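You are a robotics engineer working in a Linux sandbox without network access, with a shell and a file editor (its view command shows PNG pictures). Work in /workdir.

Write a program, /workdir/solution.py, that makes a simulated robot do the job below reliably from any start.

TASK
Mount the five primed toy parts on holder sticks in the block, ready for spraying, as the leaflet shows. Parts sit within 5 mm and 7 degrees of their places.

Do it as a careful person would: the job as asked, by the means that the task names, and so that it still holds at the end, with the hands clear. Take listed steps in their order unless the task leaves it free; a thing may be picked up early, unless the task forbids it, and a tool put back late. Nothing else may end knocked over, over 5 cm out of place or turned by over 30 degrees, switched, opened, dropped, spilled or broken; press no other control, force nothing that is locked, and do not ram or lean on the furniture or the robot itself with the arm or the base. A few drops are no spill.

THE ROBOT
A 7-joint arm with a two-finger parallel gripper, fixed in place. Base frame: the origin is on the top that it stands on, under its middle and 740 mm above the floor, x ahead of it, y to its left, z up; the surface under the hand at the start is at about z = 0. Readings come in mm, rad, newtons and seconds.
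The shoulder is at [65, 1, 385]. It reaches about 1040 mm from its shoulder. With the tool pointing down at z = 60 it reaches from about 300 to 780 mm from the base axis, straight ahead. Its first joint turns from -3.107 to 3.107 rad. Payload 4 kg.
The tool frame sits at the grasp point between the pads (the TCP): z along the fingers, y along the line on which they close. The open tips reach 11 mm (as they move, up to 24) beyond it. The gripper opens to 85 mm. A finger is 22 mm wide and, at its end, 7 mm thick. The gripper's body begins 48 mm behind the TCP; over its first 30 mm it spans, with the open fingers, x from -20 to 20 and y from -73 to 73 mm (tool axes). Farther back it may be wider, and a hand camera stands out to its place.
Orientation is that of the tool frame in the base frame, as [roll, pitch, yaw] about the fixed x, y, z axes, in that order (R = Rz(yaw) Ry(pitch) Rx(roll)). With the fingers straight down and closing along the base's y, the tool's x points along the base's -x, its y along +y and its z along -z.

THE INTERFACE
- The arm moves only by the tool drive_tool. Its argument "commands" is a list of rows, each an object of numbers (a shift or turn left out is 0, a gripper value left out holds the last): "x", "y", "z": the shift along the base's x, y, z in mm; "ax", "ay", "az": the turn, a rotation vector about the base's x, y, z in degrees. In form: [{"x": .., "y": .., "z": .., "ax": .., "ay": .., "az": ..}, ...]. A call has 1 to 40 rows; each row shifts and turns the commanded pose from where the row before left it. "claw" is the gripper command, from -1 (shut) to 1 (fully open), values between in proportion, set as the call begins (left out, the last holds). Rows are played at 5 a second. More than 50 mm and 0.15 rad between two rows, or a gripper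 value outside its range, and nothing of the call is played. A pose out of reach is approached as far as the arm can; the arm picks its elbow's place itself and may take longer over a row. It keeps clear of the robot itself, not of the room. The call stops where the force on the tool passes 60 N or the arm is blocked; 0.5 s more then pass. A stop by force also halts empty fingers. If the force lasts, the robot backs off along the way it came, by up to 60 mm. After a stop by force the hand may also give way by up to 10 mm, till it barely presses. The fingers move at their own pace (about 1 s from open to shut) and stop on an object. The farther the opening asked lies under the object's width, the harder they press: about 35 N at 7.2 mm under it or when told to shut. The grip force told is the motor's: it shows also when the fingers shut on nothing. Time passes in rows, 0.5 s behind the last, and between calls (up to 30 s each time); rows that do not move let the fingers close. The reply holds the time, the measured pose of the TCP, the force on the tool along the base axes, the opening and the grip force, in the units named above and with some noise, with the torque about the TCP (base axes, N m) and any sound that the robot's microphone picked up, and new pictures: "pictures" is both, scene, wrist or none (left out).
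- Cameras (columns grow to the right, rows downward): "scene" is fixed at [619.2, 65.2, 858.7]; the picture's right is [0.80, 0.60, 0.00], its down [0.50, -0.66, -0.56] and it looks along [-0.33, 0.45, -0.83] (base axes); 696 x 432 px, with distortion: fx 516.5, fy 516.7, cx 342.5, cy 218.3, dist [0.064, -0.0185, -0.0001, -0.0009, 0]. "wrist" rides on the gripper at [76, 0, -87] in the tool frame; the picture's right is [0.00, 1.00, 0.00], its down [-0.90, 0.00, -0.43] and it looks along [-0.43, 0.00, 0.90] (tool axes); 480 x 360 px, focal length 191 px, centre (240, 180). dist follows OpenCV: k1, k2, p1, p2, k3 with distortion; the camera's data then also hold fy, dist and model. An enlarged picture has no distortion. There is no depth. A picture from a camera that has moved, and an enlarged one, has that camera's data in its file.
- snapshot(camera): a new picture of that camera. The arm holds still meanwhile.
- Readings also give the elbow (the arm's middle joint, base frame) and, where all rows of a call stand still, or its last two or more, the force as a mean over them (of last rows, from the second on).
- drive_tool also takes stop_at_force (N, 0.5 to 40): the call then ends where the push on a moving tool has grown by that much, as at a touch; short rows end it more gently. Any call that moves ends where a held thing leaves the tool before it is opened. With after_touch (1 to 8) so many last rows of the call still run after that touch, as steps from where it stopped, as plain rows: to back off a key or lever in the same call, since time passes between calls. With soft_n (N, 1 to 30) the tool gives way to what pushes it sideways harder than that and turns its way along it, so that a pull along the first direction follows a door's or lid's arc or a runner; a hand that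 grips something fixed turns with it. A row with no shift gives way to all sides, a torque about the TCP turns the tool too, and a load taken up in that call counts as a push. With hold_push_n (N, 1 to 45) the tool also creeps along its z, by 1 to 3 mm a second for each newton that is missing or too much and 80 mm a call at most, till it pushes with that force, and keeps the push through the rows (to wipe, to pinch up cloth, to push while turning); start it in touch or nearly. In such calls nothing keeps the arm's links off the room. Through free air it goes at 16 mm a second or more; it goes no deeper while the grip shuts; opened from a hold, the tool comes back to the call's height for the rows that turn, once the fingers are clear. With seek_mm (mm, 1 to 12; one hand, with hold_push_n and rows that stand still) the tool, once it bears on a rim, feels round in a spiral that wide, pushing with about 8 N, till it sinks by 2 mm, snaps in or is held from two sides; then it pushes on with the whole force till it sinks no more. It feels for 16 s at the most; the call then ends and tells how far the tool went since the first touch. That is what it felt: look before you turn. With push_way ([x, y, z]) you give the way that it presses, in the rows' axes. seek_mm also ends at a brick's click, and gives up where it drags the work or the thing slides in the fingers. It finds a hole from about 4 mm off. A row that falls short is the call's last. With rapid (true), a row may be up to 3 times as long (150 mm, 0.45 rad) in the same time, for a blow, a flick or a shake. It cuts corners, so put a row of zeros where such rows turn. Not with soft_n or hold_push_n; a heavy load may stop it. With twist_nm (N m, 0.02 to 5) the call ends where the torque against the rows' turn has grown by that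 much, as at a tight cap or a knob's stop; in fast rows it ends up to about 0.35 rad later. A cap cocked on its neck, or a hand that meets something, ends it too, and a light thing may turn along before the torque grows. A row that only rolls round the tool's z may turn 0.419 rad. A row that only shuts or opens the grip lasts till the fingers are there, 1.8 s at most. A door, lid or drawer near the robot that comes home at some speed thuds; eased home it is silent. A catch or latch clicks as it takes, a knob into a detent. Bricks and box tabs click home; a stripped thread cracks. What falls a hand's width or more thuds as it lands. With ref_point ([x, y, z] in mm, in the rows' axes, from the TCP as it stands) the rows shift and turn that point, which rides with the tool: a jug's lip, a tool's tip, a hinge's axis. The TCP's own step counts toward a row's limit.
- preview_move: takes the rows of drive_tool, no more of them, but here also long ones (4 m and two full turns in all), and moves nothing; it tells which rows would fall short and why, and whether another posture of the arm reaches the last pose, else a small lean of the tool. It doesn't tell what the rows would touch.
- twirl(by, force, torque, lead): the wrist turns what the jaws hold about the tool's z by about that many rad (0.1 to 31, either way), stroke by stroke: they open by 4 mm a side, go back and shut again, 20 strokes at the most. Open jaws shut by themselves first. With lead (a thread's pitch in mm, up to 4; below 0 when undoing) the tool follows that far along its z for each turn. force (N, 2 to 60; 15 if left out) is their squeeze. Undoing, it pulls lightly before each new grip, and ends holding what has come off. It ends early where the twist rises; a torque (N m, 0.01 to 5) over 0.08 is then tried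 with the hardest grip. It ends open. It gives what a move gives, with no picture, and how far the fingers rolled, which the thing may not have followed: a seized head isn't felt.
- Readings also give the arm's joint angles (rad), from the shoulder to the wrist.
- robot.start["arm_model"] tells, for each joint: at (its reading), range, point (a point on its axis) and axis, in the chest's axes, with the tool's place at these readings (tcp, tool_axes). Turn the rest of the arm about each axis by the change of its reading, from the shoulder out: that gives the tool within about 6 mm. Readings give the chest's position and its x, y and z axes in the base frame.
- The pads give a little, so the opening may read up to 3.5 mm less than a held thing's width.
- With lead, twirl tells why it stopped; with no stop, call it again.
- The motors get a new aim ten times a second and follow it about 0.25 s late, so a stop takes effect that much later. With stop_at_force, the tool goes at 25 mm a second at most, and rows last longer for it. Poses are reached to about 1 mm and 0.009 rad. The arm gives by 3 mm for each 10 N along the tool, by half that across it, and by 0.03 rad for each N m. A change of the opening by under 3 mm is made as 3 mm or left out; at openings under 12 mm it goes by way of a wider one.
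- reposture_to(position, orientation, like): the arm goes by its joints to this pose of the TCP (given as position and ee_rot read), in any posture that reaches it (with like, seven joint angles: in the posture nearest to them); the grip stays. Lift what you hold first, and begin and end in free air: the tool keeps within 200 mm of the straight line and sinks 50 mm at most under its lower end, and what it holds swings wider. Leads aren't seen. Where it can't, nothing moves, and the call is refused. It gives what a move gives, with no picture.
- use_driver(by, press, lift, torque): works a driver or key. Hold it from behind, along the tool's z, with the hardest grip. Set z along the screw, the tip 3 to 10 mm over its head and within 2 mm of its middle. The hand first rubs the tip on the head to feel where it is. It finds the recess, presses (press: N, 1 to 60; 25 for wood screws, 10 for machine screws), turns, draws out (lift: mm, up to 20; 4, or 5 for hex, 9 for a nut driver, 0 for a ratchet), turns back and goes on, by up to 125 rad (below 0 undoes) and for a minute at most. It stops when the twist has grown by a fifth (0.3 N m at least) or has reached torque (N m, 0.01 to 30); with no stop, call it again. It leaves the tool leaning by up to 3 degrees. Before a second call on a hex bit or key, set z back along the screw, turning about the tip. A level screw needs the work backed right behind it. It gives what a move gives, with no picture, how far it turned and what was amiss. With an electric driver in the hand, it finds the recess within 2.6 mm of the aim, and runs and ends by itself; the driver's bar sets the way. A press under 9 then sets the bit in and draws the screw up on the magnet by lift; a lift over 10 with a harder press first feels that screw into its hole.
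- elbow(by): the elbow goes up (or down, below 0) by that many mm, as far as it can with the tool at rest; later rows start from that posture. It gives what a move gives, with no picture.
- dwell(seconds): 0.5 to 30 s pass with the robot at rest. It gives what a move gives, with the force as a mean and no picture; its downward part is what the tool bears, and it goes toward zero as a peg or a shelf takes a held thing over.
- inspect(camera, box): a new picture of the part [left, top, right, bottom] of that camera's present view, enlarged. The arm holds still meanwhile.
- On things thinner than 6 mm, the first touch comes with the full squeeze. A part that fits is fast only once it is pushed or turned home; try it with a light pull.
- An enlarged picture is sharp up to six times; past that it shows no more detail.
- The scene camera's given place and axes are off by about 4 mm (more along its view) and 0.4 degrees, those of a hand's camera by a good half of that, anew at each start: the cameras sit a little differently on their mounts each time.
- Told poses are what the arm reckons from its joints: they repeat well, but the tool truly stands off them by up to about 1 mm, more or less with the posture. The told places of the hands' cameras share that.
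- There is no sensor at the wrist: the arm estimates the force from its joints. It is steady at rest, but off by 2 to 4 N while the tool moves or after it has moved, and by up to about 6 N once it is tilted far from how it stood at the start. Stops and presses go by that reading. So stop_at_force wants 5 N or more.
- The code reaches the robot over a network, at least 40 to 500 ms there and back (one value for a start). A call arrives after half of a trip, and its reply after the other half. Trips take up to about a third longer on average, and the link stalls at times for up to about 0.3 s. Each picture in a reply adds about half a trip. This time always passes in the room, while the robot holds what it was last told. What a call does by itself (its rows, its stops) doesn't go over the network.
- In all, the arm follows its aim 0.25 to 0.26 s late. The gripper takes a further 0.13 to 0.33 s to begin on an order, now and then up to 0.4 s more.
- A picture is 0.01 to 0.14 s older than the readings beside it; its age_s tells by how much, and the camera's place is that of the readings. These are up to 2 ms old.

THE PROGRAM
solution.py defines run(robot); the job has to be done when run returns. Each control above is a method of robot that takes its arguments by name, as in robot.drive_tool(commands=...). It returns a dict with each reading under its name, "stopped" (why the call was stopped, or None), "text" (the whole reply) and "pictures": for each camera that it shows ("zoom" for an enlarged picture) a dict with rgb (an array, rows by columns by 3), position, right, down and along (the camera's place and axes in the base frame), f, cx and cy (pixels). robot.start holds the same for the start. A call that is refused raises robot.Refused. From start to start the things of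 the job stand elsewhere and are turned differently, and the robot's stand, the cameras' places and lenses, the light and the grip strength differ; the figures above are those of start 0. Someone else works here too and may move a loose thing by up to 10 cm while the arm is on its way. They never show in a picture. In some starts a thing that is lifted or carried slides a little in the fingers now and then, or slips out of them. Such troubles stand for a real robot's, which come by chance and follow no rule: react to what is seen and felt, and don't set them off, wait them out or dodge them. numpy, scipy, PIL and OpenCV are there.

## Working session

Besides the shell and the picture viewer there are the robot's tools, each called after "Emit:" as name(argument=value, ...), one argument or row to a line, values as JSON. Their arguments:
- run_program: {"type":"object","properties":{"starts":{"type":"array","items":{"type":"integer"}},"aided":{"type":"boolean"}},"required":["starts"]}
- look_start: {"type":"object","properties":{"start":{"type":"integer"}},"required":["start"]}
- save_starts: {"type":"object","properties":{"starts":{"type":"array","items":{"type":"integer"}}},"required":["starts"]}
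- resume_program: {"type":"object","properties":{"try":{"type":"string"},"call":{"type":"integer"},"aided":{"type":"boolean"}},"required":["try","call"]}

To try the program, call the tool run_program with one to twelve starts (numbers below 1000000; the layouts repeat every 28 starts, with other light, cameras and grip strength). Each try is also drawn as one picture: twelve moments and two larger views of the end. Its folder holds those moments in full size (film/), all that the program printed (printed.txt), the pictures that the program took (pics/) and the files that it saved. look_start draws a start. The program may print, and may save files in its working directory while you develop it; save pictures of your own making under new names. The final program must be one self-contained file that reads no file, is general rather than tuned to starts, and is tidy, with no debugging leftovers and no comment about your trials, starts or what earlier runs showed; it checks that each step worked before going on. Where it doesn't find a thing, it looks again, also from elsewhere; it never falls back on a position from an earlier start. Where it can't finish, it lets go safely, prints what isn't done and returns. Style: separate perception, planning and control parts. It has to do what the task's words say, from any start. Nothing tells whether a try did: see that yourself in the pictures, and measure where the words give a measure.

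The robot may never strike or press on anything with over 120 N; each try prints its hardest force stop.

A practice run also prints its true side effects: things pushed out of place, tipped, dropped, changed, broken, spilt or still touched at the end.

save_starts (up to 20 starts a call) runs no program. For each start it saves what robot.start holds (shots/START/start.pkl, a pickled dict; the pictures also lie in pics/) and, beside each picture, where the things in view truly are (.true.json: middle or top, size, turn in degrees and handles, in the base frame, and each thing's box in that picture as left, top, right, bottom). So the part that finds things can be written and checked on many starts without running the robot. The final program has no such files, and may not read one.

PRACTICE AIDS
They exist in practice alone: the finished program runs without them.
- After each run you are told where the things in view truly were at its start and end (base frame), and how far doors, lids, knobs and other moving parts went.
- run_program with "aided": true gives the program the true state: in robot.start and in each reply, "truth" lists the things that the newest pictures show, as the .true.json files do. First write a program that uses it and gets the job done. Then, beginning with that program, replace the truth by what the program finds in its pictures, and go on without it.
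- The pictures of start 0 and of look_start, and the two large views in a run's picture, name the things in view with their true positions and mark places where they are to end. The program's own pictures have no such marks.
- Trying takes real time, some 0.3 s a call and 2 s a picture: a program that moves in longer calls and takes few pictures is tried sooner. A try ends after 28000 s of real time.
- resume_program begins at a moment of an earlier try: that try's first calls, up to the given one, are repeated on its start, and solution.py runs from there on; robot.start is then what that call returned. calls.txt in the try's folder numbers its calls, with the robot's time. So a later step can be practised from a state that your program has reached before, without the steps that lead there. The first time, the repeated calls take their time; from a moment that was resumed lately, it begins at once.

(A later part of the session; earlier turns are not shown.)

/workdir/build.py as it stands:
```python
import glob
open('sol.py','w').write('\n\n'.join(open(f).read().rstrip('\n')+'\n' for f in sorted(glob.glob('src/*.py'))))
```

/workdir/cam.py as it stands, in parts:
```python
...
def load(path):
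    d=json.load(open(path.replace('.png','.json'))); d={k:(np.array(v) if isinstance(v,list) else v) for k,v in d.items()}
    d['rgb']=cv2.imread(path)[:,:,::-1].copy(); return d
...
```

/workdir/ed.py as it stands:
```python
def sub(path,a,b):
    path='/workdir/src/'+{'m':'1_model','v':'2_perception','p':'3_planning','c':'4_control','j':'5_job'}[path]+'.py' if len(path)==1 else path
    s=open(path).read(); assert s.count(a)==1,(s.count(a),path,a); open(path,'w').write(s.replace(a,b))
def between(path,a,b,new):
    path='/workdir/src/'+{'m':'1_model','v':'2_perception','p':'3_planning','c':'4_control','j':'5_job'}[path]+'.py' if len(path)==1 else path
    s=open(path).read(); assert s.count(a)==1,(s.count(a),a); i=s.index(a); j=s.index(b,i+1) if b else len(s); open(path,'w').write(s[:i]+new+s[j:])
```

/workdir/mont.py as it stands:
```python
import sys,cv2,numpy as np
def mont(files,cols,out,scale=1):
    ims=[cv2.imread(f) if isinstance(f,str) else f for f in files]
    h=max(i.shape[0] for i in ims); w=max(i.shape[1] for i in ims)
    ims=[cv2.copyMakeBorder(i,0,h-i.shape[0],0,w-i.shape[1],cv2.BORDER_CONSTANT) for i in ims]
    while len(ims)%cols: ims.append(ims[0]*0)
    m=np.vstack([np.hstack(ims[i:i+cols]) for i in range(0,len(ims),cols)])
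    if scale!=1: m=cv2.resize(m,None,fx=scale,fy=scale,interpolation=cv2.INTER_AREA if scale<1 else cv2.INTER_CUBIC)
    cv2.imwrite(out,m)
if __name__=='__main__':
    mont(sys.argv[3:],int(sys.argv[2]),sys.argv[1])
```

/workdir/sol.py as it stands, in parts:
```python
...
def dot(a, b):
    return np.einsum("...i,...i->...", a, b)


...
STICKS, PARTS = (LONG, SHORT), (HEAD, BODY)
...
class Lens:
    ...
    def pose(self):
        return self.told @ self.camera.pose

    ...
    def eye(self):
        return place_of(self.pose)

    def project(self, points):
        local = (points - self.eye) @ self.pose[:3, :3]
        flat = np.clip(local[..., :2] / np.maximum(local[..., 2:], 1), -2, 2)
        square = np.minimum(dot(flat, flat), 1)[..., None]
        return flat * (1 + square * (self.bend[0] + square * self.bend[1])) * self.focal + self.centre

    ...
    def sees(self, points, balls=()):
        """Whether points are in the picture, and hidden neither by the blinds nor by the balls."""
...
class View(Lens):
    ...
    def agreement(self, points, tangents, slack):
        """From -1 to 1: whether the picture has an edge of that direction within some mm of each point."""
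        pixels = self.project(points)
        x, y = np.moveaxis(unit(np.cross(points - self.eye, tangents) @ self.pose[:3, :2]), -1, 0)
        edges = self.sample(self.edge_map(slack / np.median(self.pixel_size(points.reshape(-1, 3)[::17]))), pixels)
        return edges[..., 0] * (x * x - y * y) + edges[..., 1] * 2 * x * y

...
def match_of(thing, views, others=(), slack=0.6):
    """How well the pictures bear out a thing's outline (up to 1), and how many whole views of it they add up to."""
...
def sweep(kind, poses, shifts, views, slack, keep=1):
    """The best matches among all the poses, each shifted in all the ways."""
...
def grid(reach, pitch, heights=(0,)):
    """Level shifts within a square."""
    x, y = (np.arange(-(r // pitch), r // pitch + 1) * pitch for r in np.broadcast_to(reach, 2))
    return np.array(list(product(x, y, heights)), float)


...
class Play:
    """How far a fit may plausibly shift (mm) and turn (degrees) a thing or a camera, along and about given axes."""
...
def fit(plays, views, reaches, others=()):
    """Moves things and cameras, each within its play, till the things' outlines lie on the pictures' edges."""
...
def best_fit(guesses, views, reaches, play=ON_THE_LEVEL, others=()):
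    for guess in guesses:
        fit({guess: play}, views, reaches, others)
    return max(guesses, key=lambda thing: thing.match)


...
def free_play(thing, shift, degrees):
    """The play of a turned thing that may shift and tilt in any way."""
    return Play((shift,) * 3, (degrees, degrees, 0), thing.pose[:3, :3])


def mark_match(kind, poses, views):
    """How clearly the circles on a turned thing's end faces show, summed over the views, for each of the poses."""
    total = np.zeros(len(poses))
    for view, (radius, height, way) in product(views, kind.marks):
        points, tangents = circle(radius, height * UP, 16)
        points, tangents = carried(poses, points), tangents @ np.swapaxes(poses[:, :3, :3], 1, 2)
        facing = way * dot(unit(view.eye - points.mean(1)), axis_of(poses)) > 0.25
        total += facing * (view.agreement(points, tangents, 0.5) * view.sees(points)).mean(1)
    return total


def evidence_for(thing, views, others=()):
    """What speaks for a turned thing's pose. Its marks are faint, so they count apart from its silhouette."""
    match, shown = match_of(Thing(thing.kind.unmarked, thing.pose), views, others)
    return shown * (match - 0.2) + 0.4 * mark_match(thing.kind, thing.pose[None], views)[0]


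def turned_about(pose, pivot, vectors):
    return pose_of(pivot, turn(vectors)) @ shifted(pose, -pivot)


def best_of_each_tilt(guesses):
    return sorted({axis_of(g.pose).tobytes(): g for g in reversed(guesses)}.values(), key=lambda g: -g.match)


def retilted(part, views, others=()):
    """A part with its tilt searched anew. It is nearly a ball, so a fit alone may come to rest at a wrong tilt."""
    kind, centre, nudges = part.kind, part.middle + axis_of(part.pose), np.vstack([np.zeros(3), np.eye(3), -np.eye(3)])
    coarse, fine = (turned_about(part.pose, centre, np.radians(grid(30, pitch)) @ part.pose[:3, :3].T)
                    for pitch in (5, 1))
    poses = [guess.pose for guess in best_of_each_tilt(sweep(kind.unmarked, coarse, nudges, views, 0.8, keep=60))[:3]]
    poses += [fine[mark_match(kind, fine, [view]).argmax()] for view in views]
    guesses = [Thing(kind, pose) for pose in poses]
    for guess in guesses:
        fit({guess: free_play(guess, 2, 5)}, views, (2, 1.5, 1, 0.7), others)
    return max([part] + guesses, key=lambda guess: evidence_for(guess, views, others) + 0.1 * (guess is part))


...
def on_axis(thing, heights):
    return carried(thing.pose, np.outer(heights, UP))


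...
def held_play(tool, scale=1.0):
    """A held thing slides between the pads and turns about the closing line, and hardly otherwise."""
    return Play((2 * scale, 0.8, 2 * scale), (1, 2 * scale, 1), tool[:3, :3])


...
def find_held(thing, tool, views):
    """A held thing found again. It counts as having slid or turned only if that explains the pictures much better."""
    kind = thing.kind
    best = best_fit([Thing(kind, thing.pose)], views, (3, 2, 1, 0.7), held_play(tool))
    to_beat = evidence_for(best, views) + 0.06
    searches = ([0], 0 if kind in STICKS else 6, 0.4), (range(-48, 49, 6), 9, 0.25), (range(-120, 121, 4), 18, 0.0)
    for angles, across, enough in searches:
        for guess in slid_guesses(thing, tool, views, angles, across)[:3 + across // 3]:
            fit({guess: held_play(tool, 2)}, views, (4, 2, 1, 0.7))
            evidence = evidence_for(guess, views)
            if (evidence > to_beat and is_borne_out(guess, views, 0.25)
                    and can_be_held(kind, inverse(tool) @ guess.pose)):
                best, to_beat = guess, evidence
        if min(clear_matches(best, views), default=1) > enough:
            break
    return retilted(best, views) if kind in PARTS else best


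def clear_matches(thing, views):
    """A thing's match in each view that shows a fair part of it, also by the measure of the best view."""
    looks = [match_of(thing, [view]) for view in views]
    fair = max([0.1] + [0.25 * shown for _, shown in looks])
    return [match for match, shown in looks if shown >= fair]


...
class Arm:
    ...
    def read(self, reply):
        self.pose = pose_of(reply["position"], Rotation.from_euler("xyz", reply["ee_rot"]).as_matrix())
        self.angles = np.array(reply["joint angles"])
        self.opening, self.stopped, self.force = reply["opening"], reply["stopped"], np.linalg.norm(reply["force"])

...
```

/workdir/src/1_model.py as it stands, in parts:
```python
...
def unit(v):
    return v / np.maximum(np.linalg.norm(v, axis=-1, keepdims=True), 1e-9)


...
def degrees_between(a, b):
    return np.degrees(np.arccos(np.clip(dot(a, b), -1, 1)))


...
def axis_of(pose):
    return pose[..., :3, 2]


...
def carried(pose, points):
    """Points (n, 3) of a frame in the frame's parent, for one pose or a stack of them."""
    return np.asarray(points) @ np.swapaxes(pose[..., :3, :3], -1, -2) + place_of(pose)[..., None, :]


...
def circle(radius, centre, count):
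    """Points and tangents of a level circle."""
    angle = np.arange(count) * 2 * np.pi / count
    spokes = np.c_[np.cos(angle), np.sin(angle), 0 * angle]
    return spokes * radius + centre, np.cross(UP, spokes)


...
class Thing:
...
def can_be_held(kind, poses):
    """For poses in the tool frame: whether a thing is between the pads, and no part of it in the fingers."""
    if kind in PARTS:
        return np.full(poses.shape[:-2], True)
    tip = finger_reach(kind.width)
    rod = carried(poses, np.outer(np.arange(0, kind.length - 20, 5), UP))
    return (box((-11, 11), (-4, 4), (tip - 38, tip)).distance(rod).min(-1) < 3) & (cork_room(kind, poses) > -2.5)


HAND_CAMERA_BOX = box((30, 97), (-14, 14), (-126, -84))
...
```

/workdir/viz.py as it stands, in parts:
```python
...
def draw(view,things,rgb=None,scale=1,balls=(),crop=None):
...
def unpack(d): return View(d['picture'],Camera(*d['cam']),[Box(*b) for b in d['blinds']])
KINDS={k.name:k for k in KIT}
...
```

View /workdir/my/a.png

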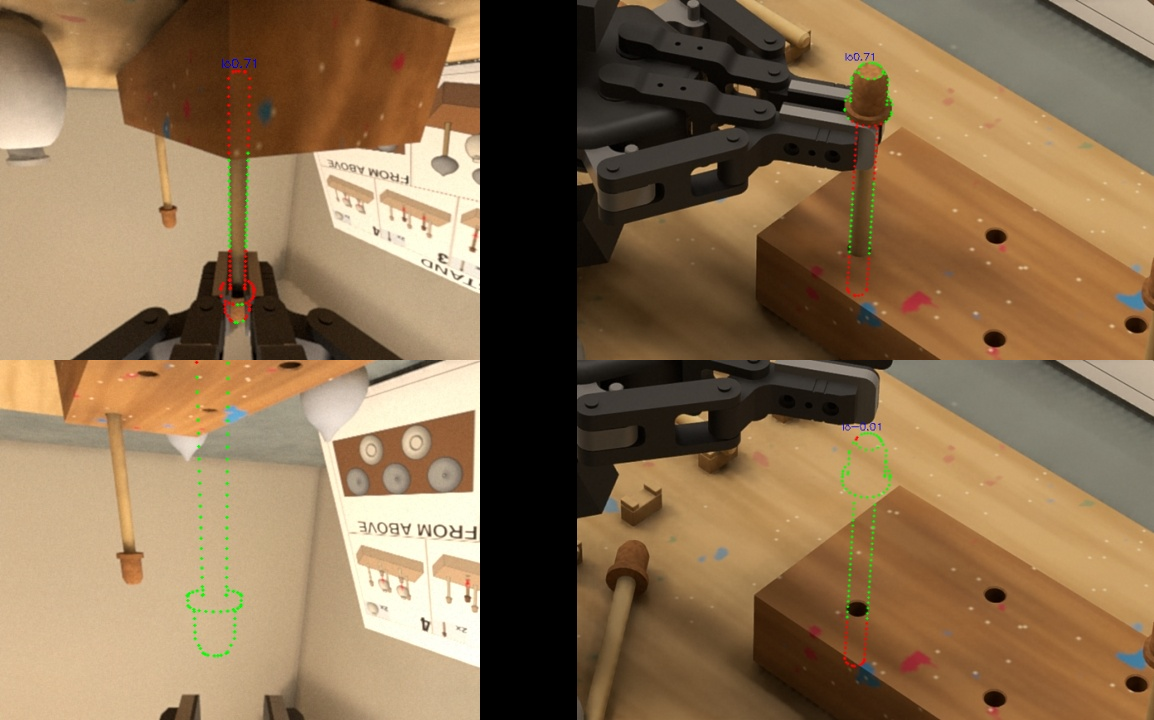

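View /workdir/my/b.png

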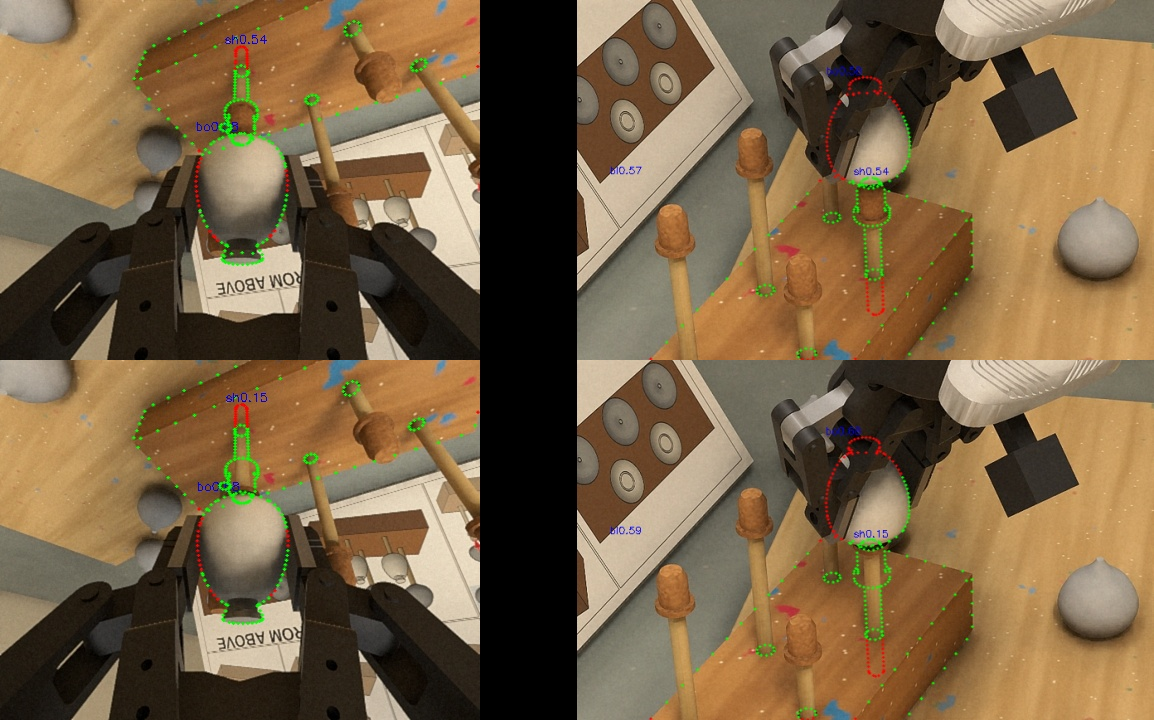

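```bash
cd /workdir; grep -HE "find_held (head|body)" runs/03[0-3]_*/log.txt runs/02[5-9]_*/log.txt | awk '{for(i=1;i<=NF;i++) if($i ~ /deg$/){d=$i; sub("deg","",d); if(d+0>3.5) print}}' | sed 's/runs\///; s/log.txt: *//' | cut -c1-200
```

```text
030_start10/777     find_held head@[469.5 617.4  94.3]t20.2m0.61s1.0 moved [ 0.9  0.2 -1.9] 20.6deg per view [[0.57, 0.8], [0.61, 0.15]] o238_find_held
030_start10/787     find_held head@[382.3 352.2 200.1]t20.7m0.72s0.7 moved [ 0.5 -1.  -0.5] 20.8deg per view [[0.72, 0.74], [0.0, 0.0]] o239_find_held
030_start10/801     find_held head@[541.8 161.7 294.2]t129.2m0.66s1.6 moved [ 0.1 -1.1 -0.2] 20.7deg per view [[0.47, 0.81], [0.86, 0.8]] o241_find_held
030_start9/748     find_held head@[297.7 634.6  95.2]t32.3m0.56s1.2 moved [-1.4  1.  -0.8] 32.3deg per view [[0.56, 0.93], [0.57, 0.31]] o174_find_held
030_start9/770     find_held head@[437.9 377.  209.9]t83.7m0.47s1.7 moved [-0.3  1.8  0.2] 34.3deg per view [[0.27, 0.88], [0.69, 0.82]] o177_find_held
030_start9/781     find_held head@[449.5 652.5 201.7]t13.7m0.58s1.2 moved [ 0.8 -1.1 -0.1] 13.7deg per view [[0.65, 0.81], [0.43, 0.4]] o178_find_held
030_start9/815     find_held head@[440.1 585.1 200.6]t16.0m0.54s1.4 moved [ 0.3  0.  -0.7] 15.9deg per view [[0.42, 0.82], [0.7, 0.59]] o191_find_held
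031_start11/733     find_held head@[481.3 603.9  92.9]t31.2m0.61s1.2 moved [-0.   0.3 -1.7] 31.2deg per view [[0.6, 0.9], [0.63, 0.33]] o137_find_held
031_start11/766     find_held head@[383.3 386.5 171.8]t29.6m0.60s1.2 moved [-1.2  0.2  0.2] 29.5deg per view [[0.57, 0.79], [0.67, 0.41]] o142_find_held
032_start23/450     find_held body@[579.1  35.7 110.5]t7.9m0.39s0.8 moved [ 0.4 -1.2  1.2] 8.2deg per view [[0.39, 0.75], [0.0, 0.0]] o071_find_held
032_start23/485     find_held head@[624.9 141.2 202.6]t4.6m0.46s1.0 moved [-1.2 -0.1  2. ] 4.6deg per view [[0.38, 0.78], [0.7, 0.26]] o076_find_held
032_start23/525     find_held head@[771.8 157.8  95. ]t4.9m0.62s0.9 moved [ 1.   1.5 -0.8] 4.8deg per view [[0.64, 0.82], [0.08, 0.06]] o085_find_held
032_start23/539     find_held head@[574.6  91.5 170. ]t22.0m0.58s1.1 moved [-0.2 -0.7 -0.3] 22.1deg per view [[0.56, 0.79], [0.63, 0.27]] o089_find_held
032_start23/548     find_held head@[575.4  95.6 201.6]t25.3m0.64s0.9 moved [0.7 1.9 1.8] 25.3deg per view [[0.64, 0.8], [0.43, 0.13]] o091_find_held
032_start23/558     find_held head@[573.5  91.7 199.7]t23.3m0.59s1.1 moved [-1.  -1.2 -0.5] 23.4deg per view [[0.6, 0.8], [0.58, 0.33]] o093_find_held
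032_start23/568     find_held head@[634.8 -57.4  83. ]t4.8m0.72s0.9 moved [0.6 1.4 0.2] 4.9deg per view [[0.7, 0.8], [0.4, 0.09]] o096_find_held
033_start24/470     find_held body@[421.4 496.1  95.6]t8.0m0.43s0.8 moved [ 0.9 -0.4 -0.9] 8.0deg per view [[0.47, 0.72], [0.02, 0.06]] o065_find_held
033_start24/751     find_held head@[281.2 499.2 202.5]t4.1m0.67s1.2 moved [-1.1 -0.5  1.2] 4.0deg per view [[0.58, 0.81], [0.87, 0.37]] o129_find_held
033_start25/665     find_held head@[359.1 720.   97.3]t13.9m0.67s1.1 moved [-1.2  0.5  3.1] 13.9deg per view [[0.63, 0.77], [0.75, 0.38]] o094_find_held
033_start25/680     find_held head@[296.7 443.8 171.5]t6.9m0.58s1.1 moved [-1.1  0.1  0.2] 6.9deg per view [[0.54, 0.73], [0.66, 0.39]] o097_find_held
033_start25/761     find_held head@[436.1 299.7 292.8]t114.5m0.60s1.5 moved [-1.1  0.4  0.8] 6.0deg per view [[0.33, 0.74], [0.87, 0.77]] o110_find_held
025_start62/559     find_held head@[430.8 333.9  85.9]t34.8m0.59s1.1 moved [0.6 0.2 1.6] 5.6deg per view [[0.5, 0.74], [0.77, 0.32]] o101_find_held
025_start62/654     find_held head@[399.6  66.1 201.4]t17.2m0.54s0.9 moved [-1.5  0.8  0.9] 17.2deg per view [[0.45, 0.67], [0.76, 0.26]] o120_find_held
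026_start20/1394     find_held body@[297.3 393.1 163.9]t4.2m0.77s1.5 moved [-1.5 -0.   0.2] 4.3deg per view [[0.76, 0.78], [0.78, 0.74]] o327_find_held
028_start5/743     find_held body@[382.8 726.2  96. ]t7.1m0.50s0.7 moved [-0.5  1.1 -0.3] 7.0deg per view [[0.49, 0.68], [0.13, 0.04]] o095_find_held
028_start5/844     find_held body@[415.  717.5  95.9]t6.1m0.53s0.8 moved [-0.1  1.  -0.4] 6.3deg per view [[0.48, 0.72], [0.4, 0.1]] o118_find_held
```

```bash
cd /workdir; cat > t21.py <<'E'
import sys
from viz import *
ims=[]
for p in sys.argv[1:]:
    d=pickle.load(open('runs/'+p+'_find_held.pkl','rb')); views=[unpack(v) for v in d['views']]
    th=Thing(KINDS[d['kind']],d['pose']); a=best_fit([Thing(th.kind,th.pose)],views,(3,2,1,.7),held_play(d['tool'])); b=find_held(th,d['tool'],views)
    for n,t in (('prior',a),('new',b)):
        print(p,n,f'tilt {degrees_between(axis_of(t.pose),axis_of(th.pose)):.1f} ev {evidence_for(t,views):.2f}',np.round([match_of(Thing(t.kind.unmarked,t.pose),[v]) for v in views],2).tolist(),[round(mark_match(t.kind,t.pose[None],[v])[0],2) for v in views],'axis in tool',(d['tool'][:3,:3].T@axis_of(t.pose)).round(2))
    for t in (a,b):
        for v in views:
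            sc=2.; im=draw(v,[t],scale=sc); c=(v.project(t.middle)*sc).astype(int); ims.append(np.pad(im,((170,170),(170,170),(0,0)))[c[1]:c[1]+340,c[0]:c[0]+340])
mont(ims,4,'my/b.png')
E
OMP_NUM_THREADS=1 python3 t21.py 031_start11/o137 032_start23/o089 030_start10/o238 033_start25/o097
```

```text
031_start11/o137 prior tilt 1.1 ev 0.57 [[0.89, 0.74], [0.26, 0.38]] [np.float64(-0.01), np.float64(0.12)] axis in tool [ 0.35  0.   -0.94]
031_start11/o137 new tilt 31.2 ev 0.68 [[0.78, 0.88], [0.63, 0.38]] [np.float64(0.03), np.float64(0.0)] axis in tool [ 0.62 -0.37 -0.69]
032_start23/o089 prior tilt 0.3 ev 0.30 [[0.4, 0.78], [0.7, 0.29]] [np.float64(0.0), np.float64(0.0)] axis in tool [-0.44 -0.   -0.9 ]
032_start23/o089 new tilt 22.1 ev 0.41 [[0.56, 0.79], [0.63, 0.29]] [np.float64(0.0), np.float64(0.0)] axis in tool [-0.74 -0.   -0.67]
030_start10/o238 prior tilt 0.9 ev 0.41 [[0.47, 0.69], [0.61, 0.15]] [np.float64(0.33), np.float64(0.0)] axis in tool [ 0.44 -0.03 -0.9 ]
030_start10/o238 new tilt 20.6 ev 0.57 [[0.84, 0.74], [0.64, 0.16]] [np.float64(0.02), np.float64(0.0)] axis in tool [ 0.73 -0.1  -0.67]
033_start25/o097 prior tilt 0.3 ev 0.33 [[0.43, 0.72], [0.55, 0.43]] [np.float64(0.01), np.float64(0.0)] axis in tool [-0.05  0.05 -1.  ]
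033_start25/o097 new tilt 6.9 ev 0.52 [[0.57, 0.7], [0.66, 0.4]] [np.float64(0.19), np.float64(0.0)] axis in tool [ 0.07  0.06 -1.  ]
```

View /workdir/my/b.png

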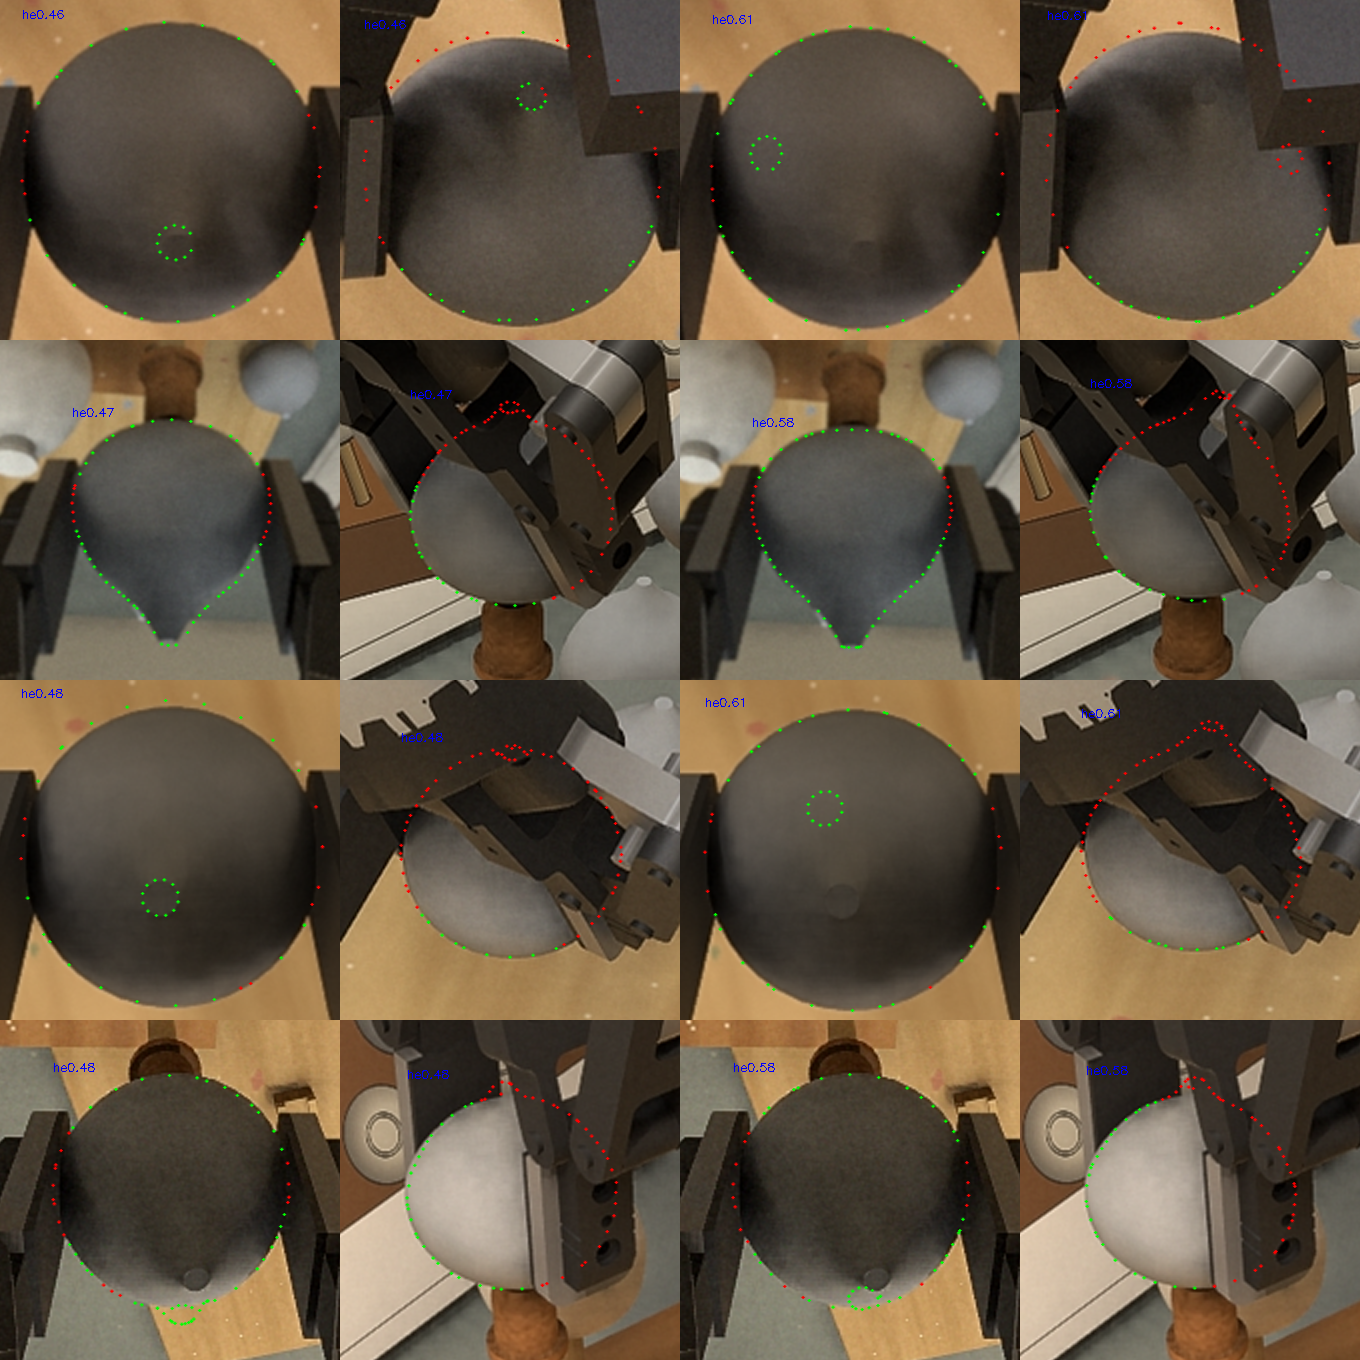

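```bash
cd /workdir; cat > t22.py <<'E'
import sys,re,glob,time
from viz import *
cases=[]
for lg in sorted(glob.glob('runs/03[0-3]_*/log.txt')+glob.glob('runs/028_*/log.txt')):
    ok=False
    for l in open(lg):
        m=re.search(r' fetch (\w+) ?@.*?\]t([\d.]+)',l)
        if m: ok=m[1] in('head','body') and float(m[2])<3
        m=re.search(r'identify_part \w+@.*?\]t([\d.]+)',l)
        if m and float(m[1])>3: ok=False
        if 'push False' in l: ok=False
        m=re.search(r'find_held (head|body).* ([\d.]+)deg .*(o\d+_find_held)',l)
        if m and ok:
            cases.append((lg[:-7]+m[3]+'.pkl',float(m[2])))
            if float(m[2])>3.5: ok=False
cases=[c for i,c in enumerate(cases) if c[1]>3.5 or i%int(sys.argv[2])==0]
print(len(cases)); rng=np.random.default_rng(0); t0=time.time()
exec(open(sys.argv[1]).read(),vars(sol))
res=[]
for p,was in cases:
    d=pickle.load(open(p,'rb')); views=[unpack(v) for v in d['views']]; th=Thing(KINDS[d['kind']],d['pose']); row=[]
    for ang in (0,12*rng.choice([-1,1]),25*rng.choice([-1,1])):
        q=Thing(th.kind,turned_about(th.pose,th.middle,d['tool'][:3,1]*np.radians(ang)))
        r=sol.find_held(q,d['tool'],views); row.append(degrees_between(axis_of(r.pose),axis_of(th.pose)))
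    res.append(row+[d['kind']=='head'])
    if was>3.5 or row[0]>3.5: print(p[5:-14],d['kind'],was,np.round(row,1),flush=True)
res=np.array(res)
for k in (0,1):
    r=res[res[:,3]==k,:3]; print('head' if k else 'body',len(r),'>3.5:',(r>3.5).sum(0),'>6:',(r>6).sum(0),'>12',(r>12.5).sum(0))
print(time.time()-t0)
E
echo > v0.py
cat > v1.py <<'E'
def shape_evidence(part, views, others):
    total = 0.0
    for view in views:
        free = Thing(part.kind, part.pose)
        fit({free: Play((2, 2, 2), (0, 0, 0))}, [view], (2, 1, 0.7), others)
        total += evidence_for(free, [view], others)
    return total

def retilted(part, views, others=()):
    kind, centre, nudges = part.kind, part.middle + axis_of(part.pose), np.vstack([np.zeros(3), np.eye(3), -np.eye(3)])
    coarse, fine = (turned_about(part.pose, centre, np.radians(grid(30, pitch)) @ part.pose[:3, :3].T)
                    for pitch in (5, 1))
    poses = [guess.pose for guess in best_of_each_tilt(sweep(kind.unmarked, coarse, nudges, views, 0.8, keep=60))[:3]]
    poses += [fine[mark_match(kind, fine, [view]).argmax()] for view in views]
    guesses = [Thing(kind, pose) for pose in poses]
    for guess in guesses:
        fit({guess: free_play(guess, 2, 5)}, views, (2, 1.5, 1, 0.7), others)
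    return max([part] + guesses, key=lambda guess: shape_evidence(guess, views, others) + 0.1 * (guess is part))
E
export OMP_NUM_THREADS=1; (timeout 570 python3 t22.py v0.py 8 > my/v0.txt 2>&1 &) ; timeout 570 python3 t22.py v1.py 8 > my/v1.txt 2>&1; cat my/v0.txt my/v1.txt
```

```text
43
028_start5/o095 body 7.0 [ 7.  10.6  7.4]
028_start5/o118 body 6.3 [ 6.3 11.   5.5]
030_start9/o174 head 32.3 [32.3 19.  23.9]
031_start11/o137 head 31.2 [31.2  9.1 16.4]
032_start23/o071 body 8.2 [ 8.2 11.6  6.9]
032_start23/o076 head 4.6 [ 4.6  5.5 19.7]
032_start23/o085 head 4.8 [4.8 5.5 7. ]
033_start24/o065 body 8.0 [ 8.   8.1 22.4]
033_start24/o129 head 4.0 [4. 4. 4.]
033_start25/o094 head 13.9 [13.9 13.3  5.8]
body 18 >3.5: [4 7 6] >6: [4 6 3] >12 [0 0 1]
head 25 >3.5: [6 8 8] >6: [3 5 6] >12 [3 2 4]
141.24096632003784
43
028_start5/o095 body 7.0 [ 7.  10.6  7.4]
028_start5/o118 body 6.3 [ 6.3 11.   5.5]
030_start9/o174 head 32.3 [ 0.6 12.1  7.2]
031_start11/o137 head 31.2 [ 1.1  9.1 16.3]
032_start23/o071 body 8.2 [ 0.1 11.6  6.9]
032_start23/o076 head 4.6 [4.6 5.5 5.5]
032_start23/o085 head 4.8 [4.8 5.5 7. ]
033_start24/o065 body 8.0 [ 8.   8.1 22.4]
033_start24/o129 head 4.0 [4. 4. 4.]
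033_start25/o094 head 13.9 [13.9 13.3  5.8]
body 18 >3.5: [3 7 6] >6: [3 6 4] >12 [0 0 1]
head 25 >3.5: [4 9 7] >6: [1 6 4] >12 [1 1 1]
152.8126404285431
```

```bash
cd /workdir; OMP_NUM_THREADS=1 python3 t21.py 028_start5/o095 033_start24/o065 033_start25/o094 032_start23/o085
```

```text
028_start5/o095 prior tilt 0.2 ev 0.27 [[0.57, 0.69], [0.09, 0.04]] [np.float64(0.0), np.float64(0.0)] axis in tool [-0.5  -0.01 -0.87]
028_start5/o095 new tilt 7.0 ev 0.40 [[0.5, 0.67], [0.14, 0.04]] [np.float64(0.43), np.float64(0.0)] axis in tool [-0.39 -0.02 -0.92]
033_start24/o065 prior tilt 0.2 ev 0.23 [[0.52, 0.72], [0.01, 0.04]] [np.float64(0.0), np.float64(0.0)] axis in tool [-0.5  -0.   -0.87]
033_start24/o065 new tilt 8.0 ev 0.37 [[0.48, 0.71], [0.02, 0.07]] [np.float64(0.46), np.float64(0.0)] axis in tool [-0.37  0.01 -0.93]
033_start25/o094 prior tilt 1.3 ev 0.46 [[0.56, 0.7], [0.84, 0.38]] [np.float64(-0.09), np.float64(0.0)] axis in tool [ 0.19 -0.   -0.98]
033_start25/o094 new tilt 13.9 ev 0.73 [[0.66, 0.75], [0.75, 0.41]] [np.float64(0.41), np.float64(0.0)] axis in tool [-0.07  0.04 -1.  ]
032_start23/o085 prior tilt 0.3 ev 0.35 [[0.63, 0.78], [0.09, 0.07]] [np.float64(0.0), np.float64(0.0)] axis in tool [-0.51  0.   -0.86]
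032_start23/o085 new tilt 4.8 ev 0.51 [[0.64, 0.82], [0.08, 0.07]] [np.float64(0.36), np.float64(0.0)] axis in tool [-0.43  0.   -0.9 ]
```

View /workdir/my/b.png

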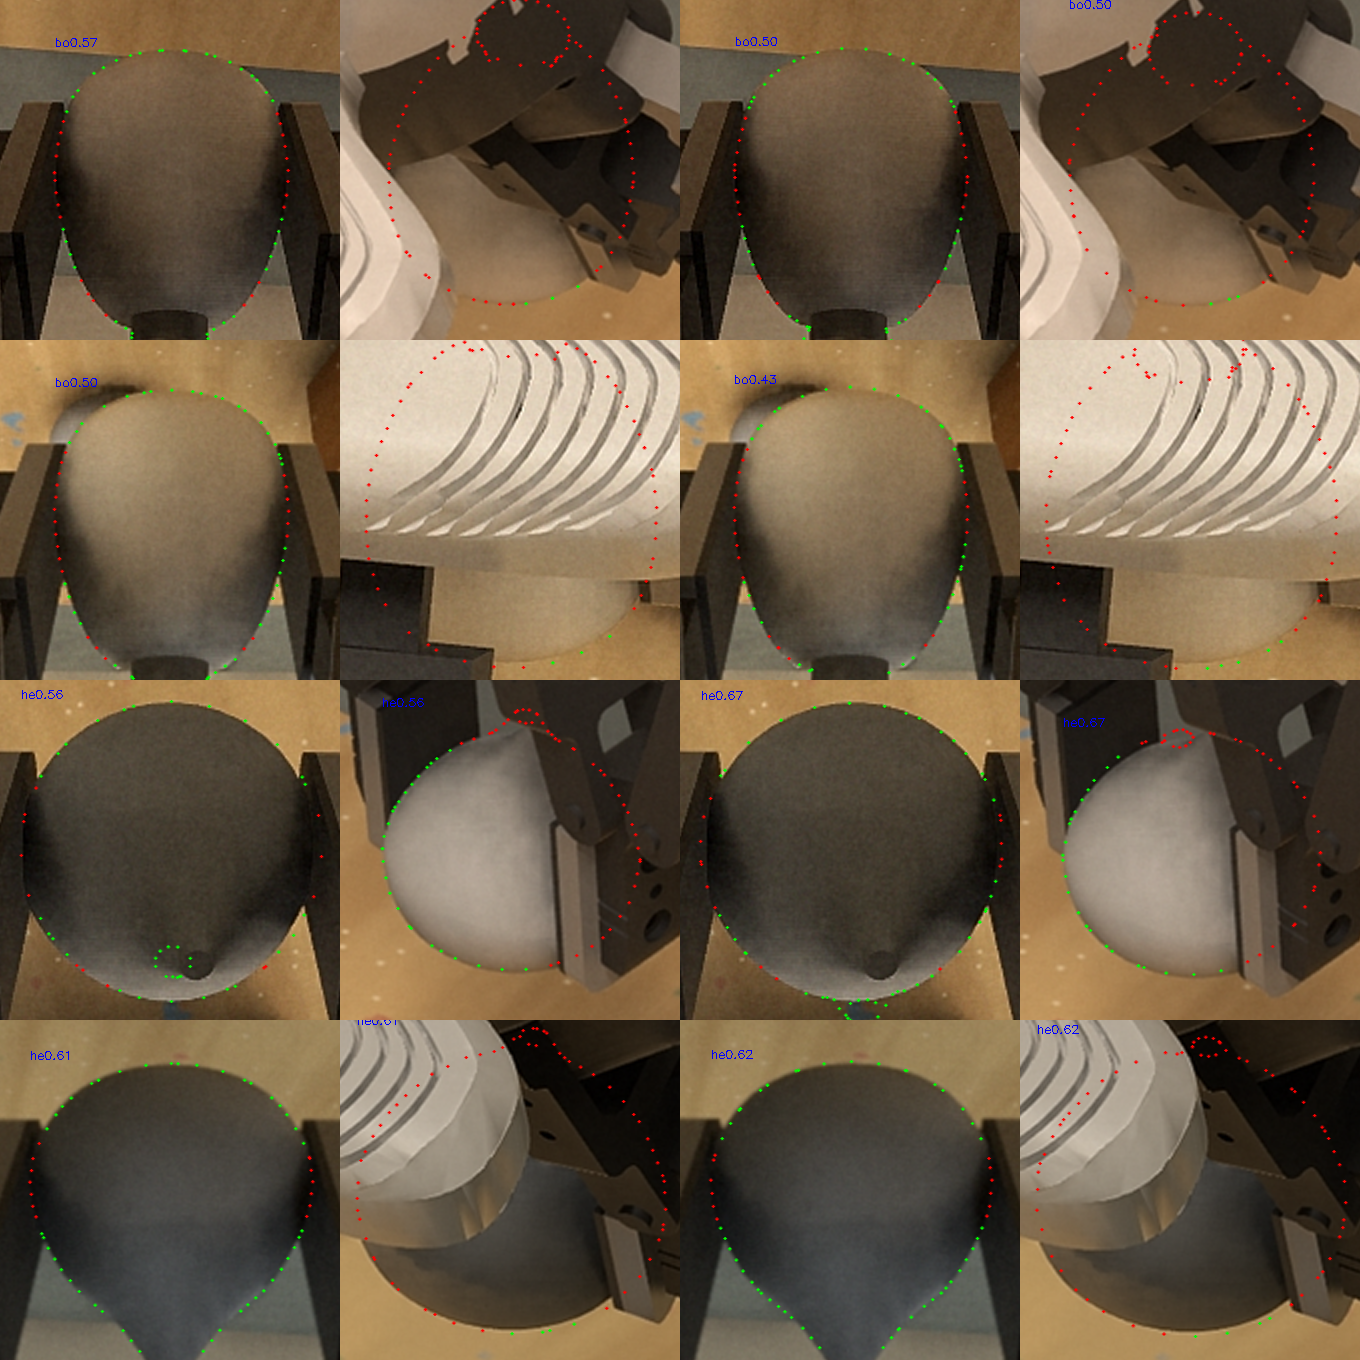

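```bash
cd /workdir; cat > mm.py <<'E'
def mark_match(kind, poses, views):
    total = np.zeros(len(poses))
    for view, (radius, height, way) in product(views, kind.marks):
        points, tangents = circle(radius, height * UP, 16)
        points, tangents = carried(poses, points), tangents @ np.swapaxes(poses[:, :3, :3], 1, 2)
        facing = way * dot(unit(view.eye - points.mean(1)), axis_of(poses))
        total += np.interp(facing, [F0, F1], [0, 1]) * (view.agreement(points, tangents, 0.5) * view.sees(points)).mean(1)
    return total
E
(cat v1.py mm.py; echo "F0,F1=0.45,0.8") > v2.py; (cat v1.py mm.py; echo "F0,F1=0.3,0.9") > v3.py
export OMP_NUM_THREADS=1; (timeout 570 python3 t22.py v2.py 8 > my/v0.txt 2>&1 &) ; timeout 570 python3 t22.py v3.py 8 > my/v1.txt 2>&1; sleep 5; cat my/v0.txt my/v1.txt
```

```text
43
028_start5/o095 body 7.0 [ 0.2 10.6 21.5]
028_start5/o118 body 6.3 [ 0.2 11.   2. ]
030_start9/o174 head 32.3 [ 0.6 12.1  7.2]
031_start11/o137 head 31.2 [ 1.1  9.1 16.3]
032_start23/o071 body 8.2 [0.1 8.6 2. ]
032_start23/o076 head 4.6 [18.8  5.5 19.7]
032_start23/o085 head 4.8 [ 0.3 11.8 24.6]
033_start24/o065 body 8.0 [ 0.2 12.3 22.4]
033_start24/o129 head 4.0 [4. 4. 4.]
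033_start25/o094 head 13.9 [5.8 5.7 6.1]
body 18 >3.5: [0 9 3] >6: [0 8 2] >12 [0 0 2]
head 25 >3.5: [3 9 6] >6: [1 6 5] >12 [1 0 3]
147.94594979286194
43
028_start5/o095 body 7.0 [ 0.2 10.6 21.5]
028_start5/o118 body 6.3 [ 0.2 11.   2. ]
030_start9/o174 head 32.3 [ 0.6 12.1  7.2]
031_start11/o137 head 31.2 [1.1 9.1 7.4]
032_start23/o071 body 8.2 [0.1 8.6 2. ]
032_start23/o076 head 4.6 [18.8  5.5 19.7]
032_start23/o085 head 4.8 [ 0.3 11.8 24.6]
033_start24/o065 body 8.0 [ 0.2 12.3 22.4]
033_start24/o129 head 4.0 [4. 4. 4.]
033_start25/o094 head 13.9 [5.8 5.7 5.8]
body 18 >3.5: [0 8 3] >6: [0 7 2] >12 [0 0 2]
head 25 >3.5: [ 3 10  6] >6: [1 7 4] >12 [1 0 2]
148.2427146434784
```

```bash
cd /workdir; cat > t23.py <<'E'
import sys
from viz import *
exec(open('v3.py').read(),vars(sol))
ims=[]
for p in sys.argv[1:]:
    d=pickle.load(open('runs/'+p+'_find_held.pkl','rb')); views=[unpack(v) for v in d['views']]
    th=Thing(KINDS[d['kind']],d['pose']); a=best_fit([Thing(th.kind,th.pose)],views,(3,2,1,.7),held_play(d['tool'])); b=sol.find_held(th,d['tool'],views)
    for n,t in (('prior',a),('new',b)):
        for v in views:
            f=Thing(t.kind,t.pose); fit({f:Play((2,2,2),(0,0,0))},[v],(2,1,.7))
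            print(p,n,v.camera.name,round(sol.evidence_for(f,[v]),2),np.round(match_of(f,[v]),2),(f.middle-t.middle).round(1))
            sc=3.; im=draw(v,[f],scale=sc); c=(v.project(on_axis(t,[22])[0])*sc).astype(int); ims.append(np.pad(im,((240,240),(200,200),(0,0)))[c[1]:c[1]+480,c[0]:c[0]+400])
mont(ims,4,'my/b.png')
E
OMP_NUM_THREADS=1 python3 t23.py 032_start23/o076 033_start24/o129
```

```text
032_start23/o076 prior wrist 0.16 [0.4 0.8] [ 0.3  0.1 -0.5]
032_start23/o076 prior scene 0.11 [0.64 0.24] [-0.3  0.   0.3]
032_start23/o076 new wrist 0.14 [0.39 0.76] [-0.3 -0.5  0.3]
032_start23/o076 new scene 0.11 [0.55 0.31] [-0.4  0.2  0.2]
033_start24/o129 prior wrist 0.26 [0.42 0.73] [-0.2 -0.2 -0.7]
033_start24/o129 prior scene 0.21 [0.78 0.34] [-0.   0.2 -0.1]
033_start24/o129 new wrist 0.54 [0.6  0.82] [-0.1 -0.2 -0.5]
033_start24/o129 new scene 0.25 [0.87 0.35] [-0.   0.1 -0. ]
```

View /workdir/my/b.png

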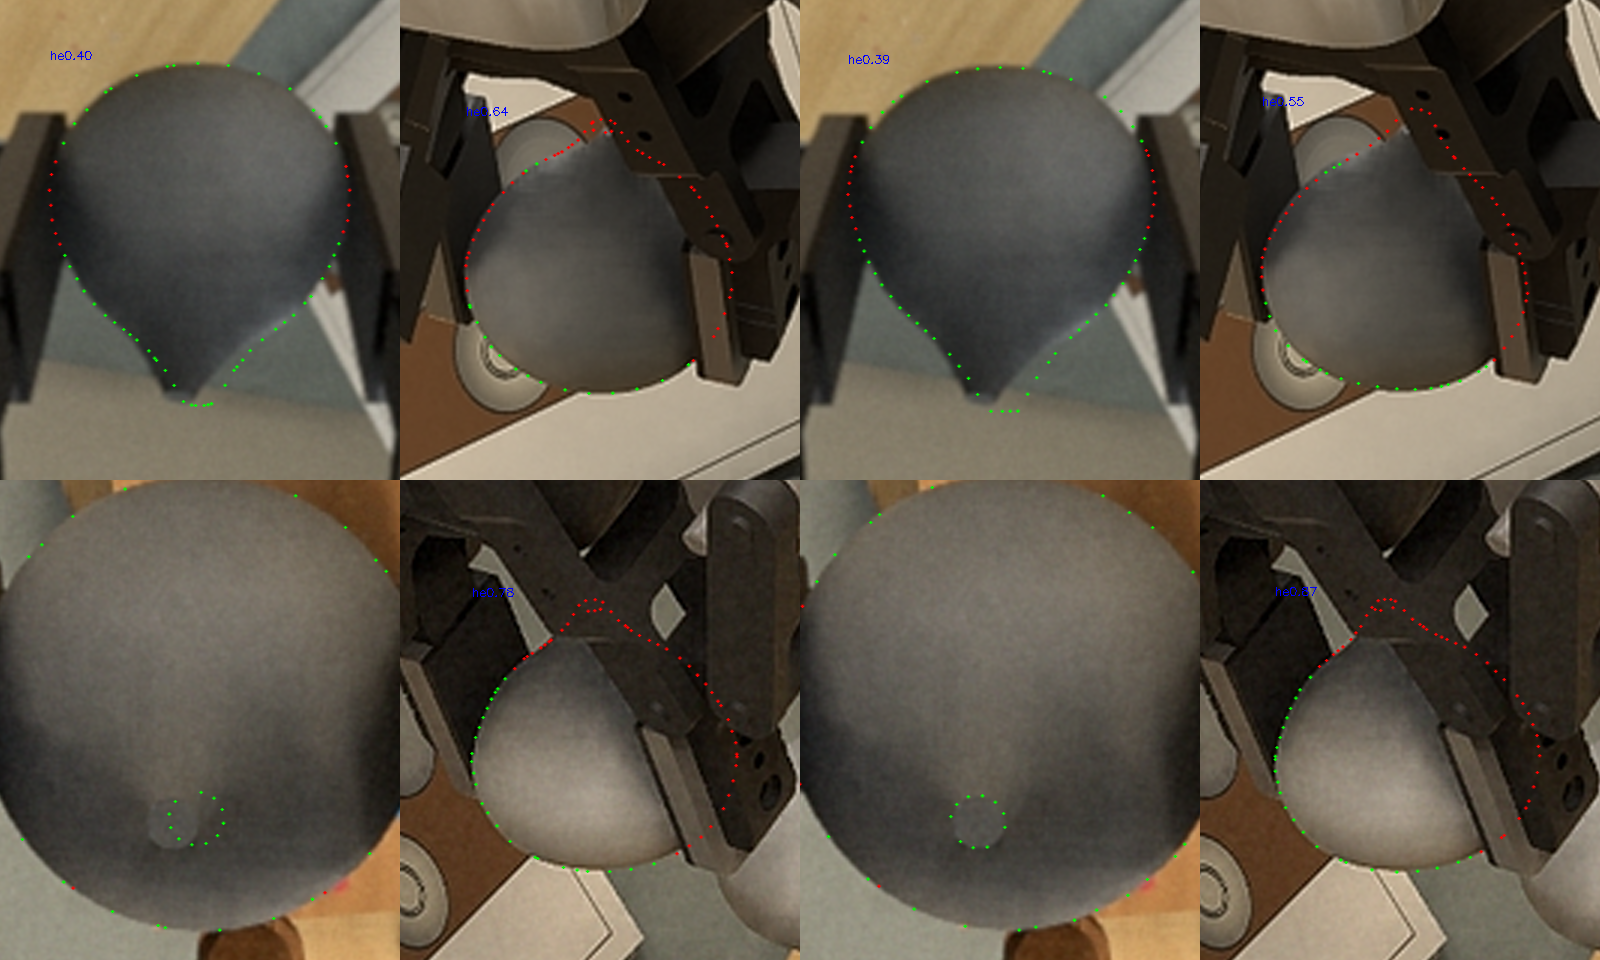

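```bash
cd /workdir; cat > e11.py <<'E'
from ed import *
sub('v','''        facing = way * dot(unit(view.eye - points.mean(1)), axis_of(poses)) > 0.25
        total += facing * (view.agreement(points, tangents, 0.5) * view.sees(points)).mean(1)
''','''        facing = np.interp(way * dot(unit(view.eye - points.mean(1)), axis_of(poses)), (0.3, 0.9), (0, 1))
        total += facing * (view.agreement(points, tangents, 0.5) * view.sees(points)).mean(1)
''')
sub('v','''def turned_about(''','''def evidence_for_tilt(part, views, others):
    """What speaks for a part's tilt alone. Each view may see it in a place of its own, as the cameras differ a bit."""
    total = 0.0
    for view in views:
        seen = Thing(part.kind, part.pose)
        fit({seen: Play((2, 2, 2), (0, 0, 0))}, [view], (2, 1, 0.7), others)
        total += evidence_for(seen, [view], others)
    return total


def turned_about(''')
sub('v','key=lambda guess: evidence_for(guess, views, others) + 0.1 * (guess is part))','key=lambda guess: evidence_for_tilt(guess, views, others) + 0.1 * (guess is part))')
sub('v','''        if min(clear_matches(best, views), default=1) > enough:
            break
    return retilted(best, views) if kind in PARTS else best
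''','''        if kind in PARTS:
            best = retilted(best, views)
            to_beat = evidence_for(best, views) + 0.12
        if min(clear_matches(best, views), default=1) > enough:
            break
    return best
''')
E
python3 e11.py; python3 build.py; export OMP_NUM_THREADS=1;  (timeout 570 python3 t22.py v0.py 3 > my/v0.txt 2>&1 &) ; timeout 570 python3 t22.py v0.py 8 > my/v1.txt 2>&1; cat my/v1.txt; sleep 200; cat my/v0.txt
```

```text
43
028_start5/o095 body 7.0 [ 0.2 10.6 22.5]
028_start5/o118 body 6.3 [ 0.2 11.   2.3]
030_start9/o174 head 32.3 [ 0.6 12.1  7.2]
031_start11/o137 head 31.2 [1.1 9.1 7.5]
032_start23/o071 body 8.2 [ 0.1 11.6  9.6]
032_start23/o076 head 4.6 [ 4.6  5.5 19.7]
032_start23/o085 head 4.8 [ 0.3 11.8 24.6]
033_start24/o065 body 8.0 [ 0.2 12.3 22.4]
033_start24/o129 head 4.0 [4. 4. 4.]
033_start25/o094 head 13.9 [5.8 5.7 5.8]
body 18 >3.5: [0 8 4] >6: [0 7 4] >12 [0 0 3]
head 25 >3.5: [ 3 10  6] >6: [0 7 4] >12 [0 0 2]
158.3748161792755
104
028_start5/o095 body 7.0 [ 0.2 12.6 24.6]
028_start5/o118 body 6.3 [ 0.2 12.2 24.6]
030_start9/o174 head 32.3 [0.6 7.  7.2]
031_start11/o137 head 31.2 [1.1 9.1 7.5]
032_start23/o071 body 8.2 [ 0.1 11.   9.6]
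032_start23/o076 head 4.6 [4.6 6.5 6.1]
032_start23/o085 head 4.8 [ 0.3 10.9 24.6]
033_start24/o065 body 8.0 [ 0.2 11.2 24.6]
033_start24/o129 head 4.0 [4.  3.9 4. ]
033_start25/o094 head 13.9 [5.8 5.9 5.8]
```

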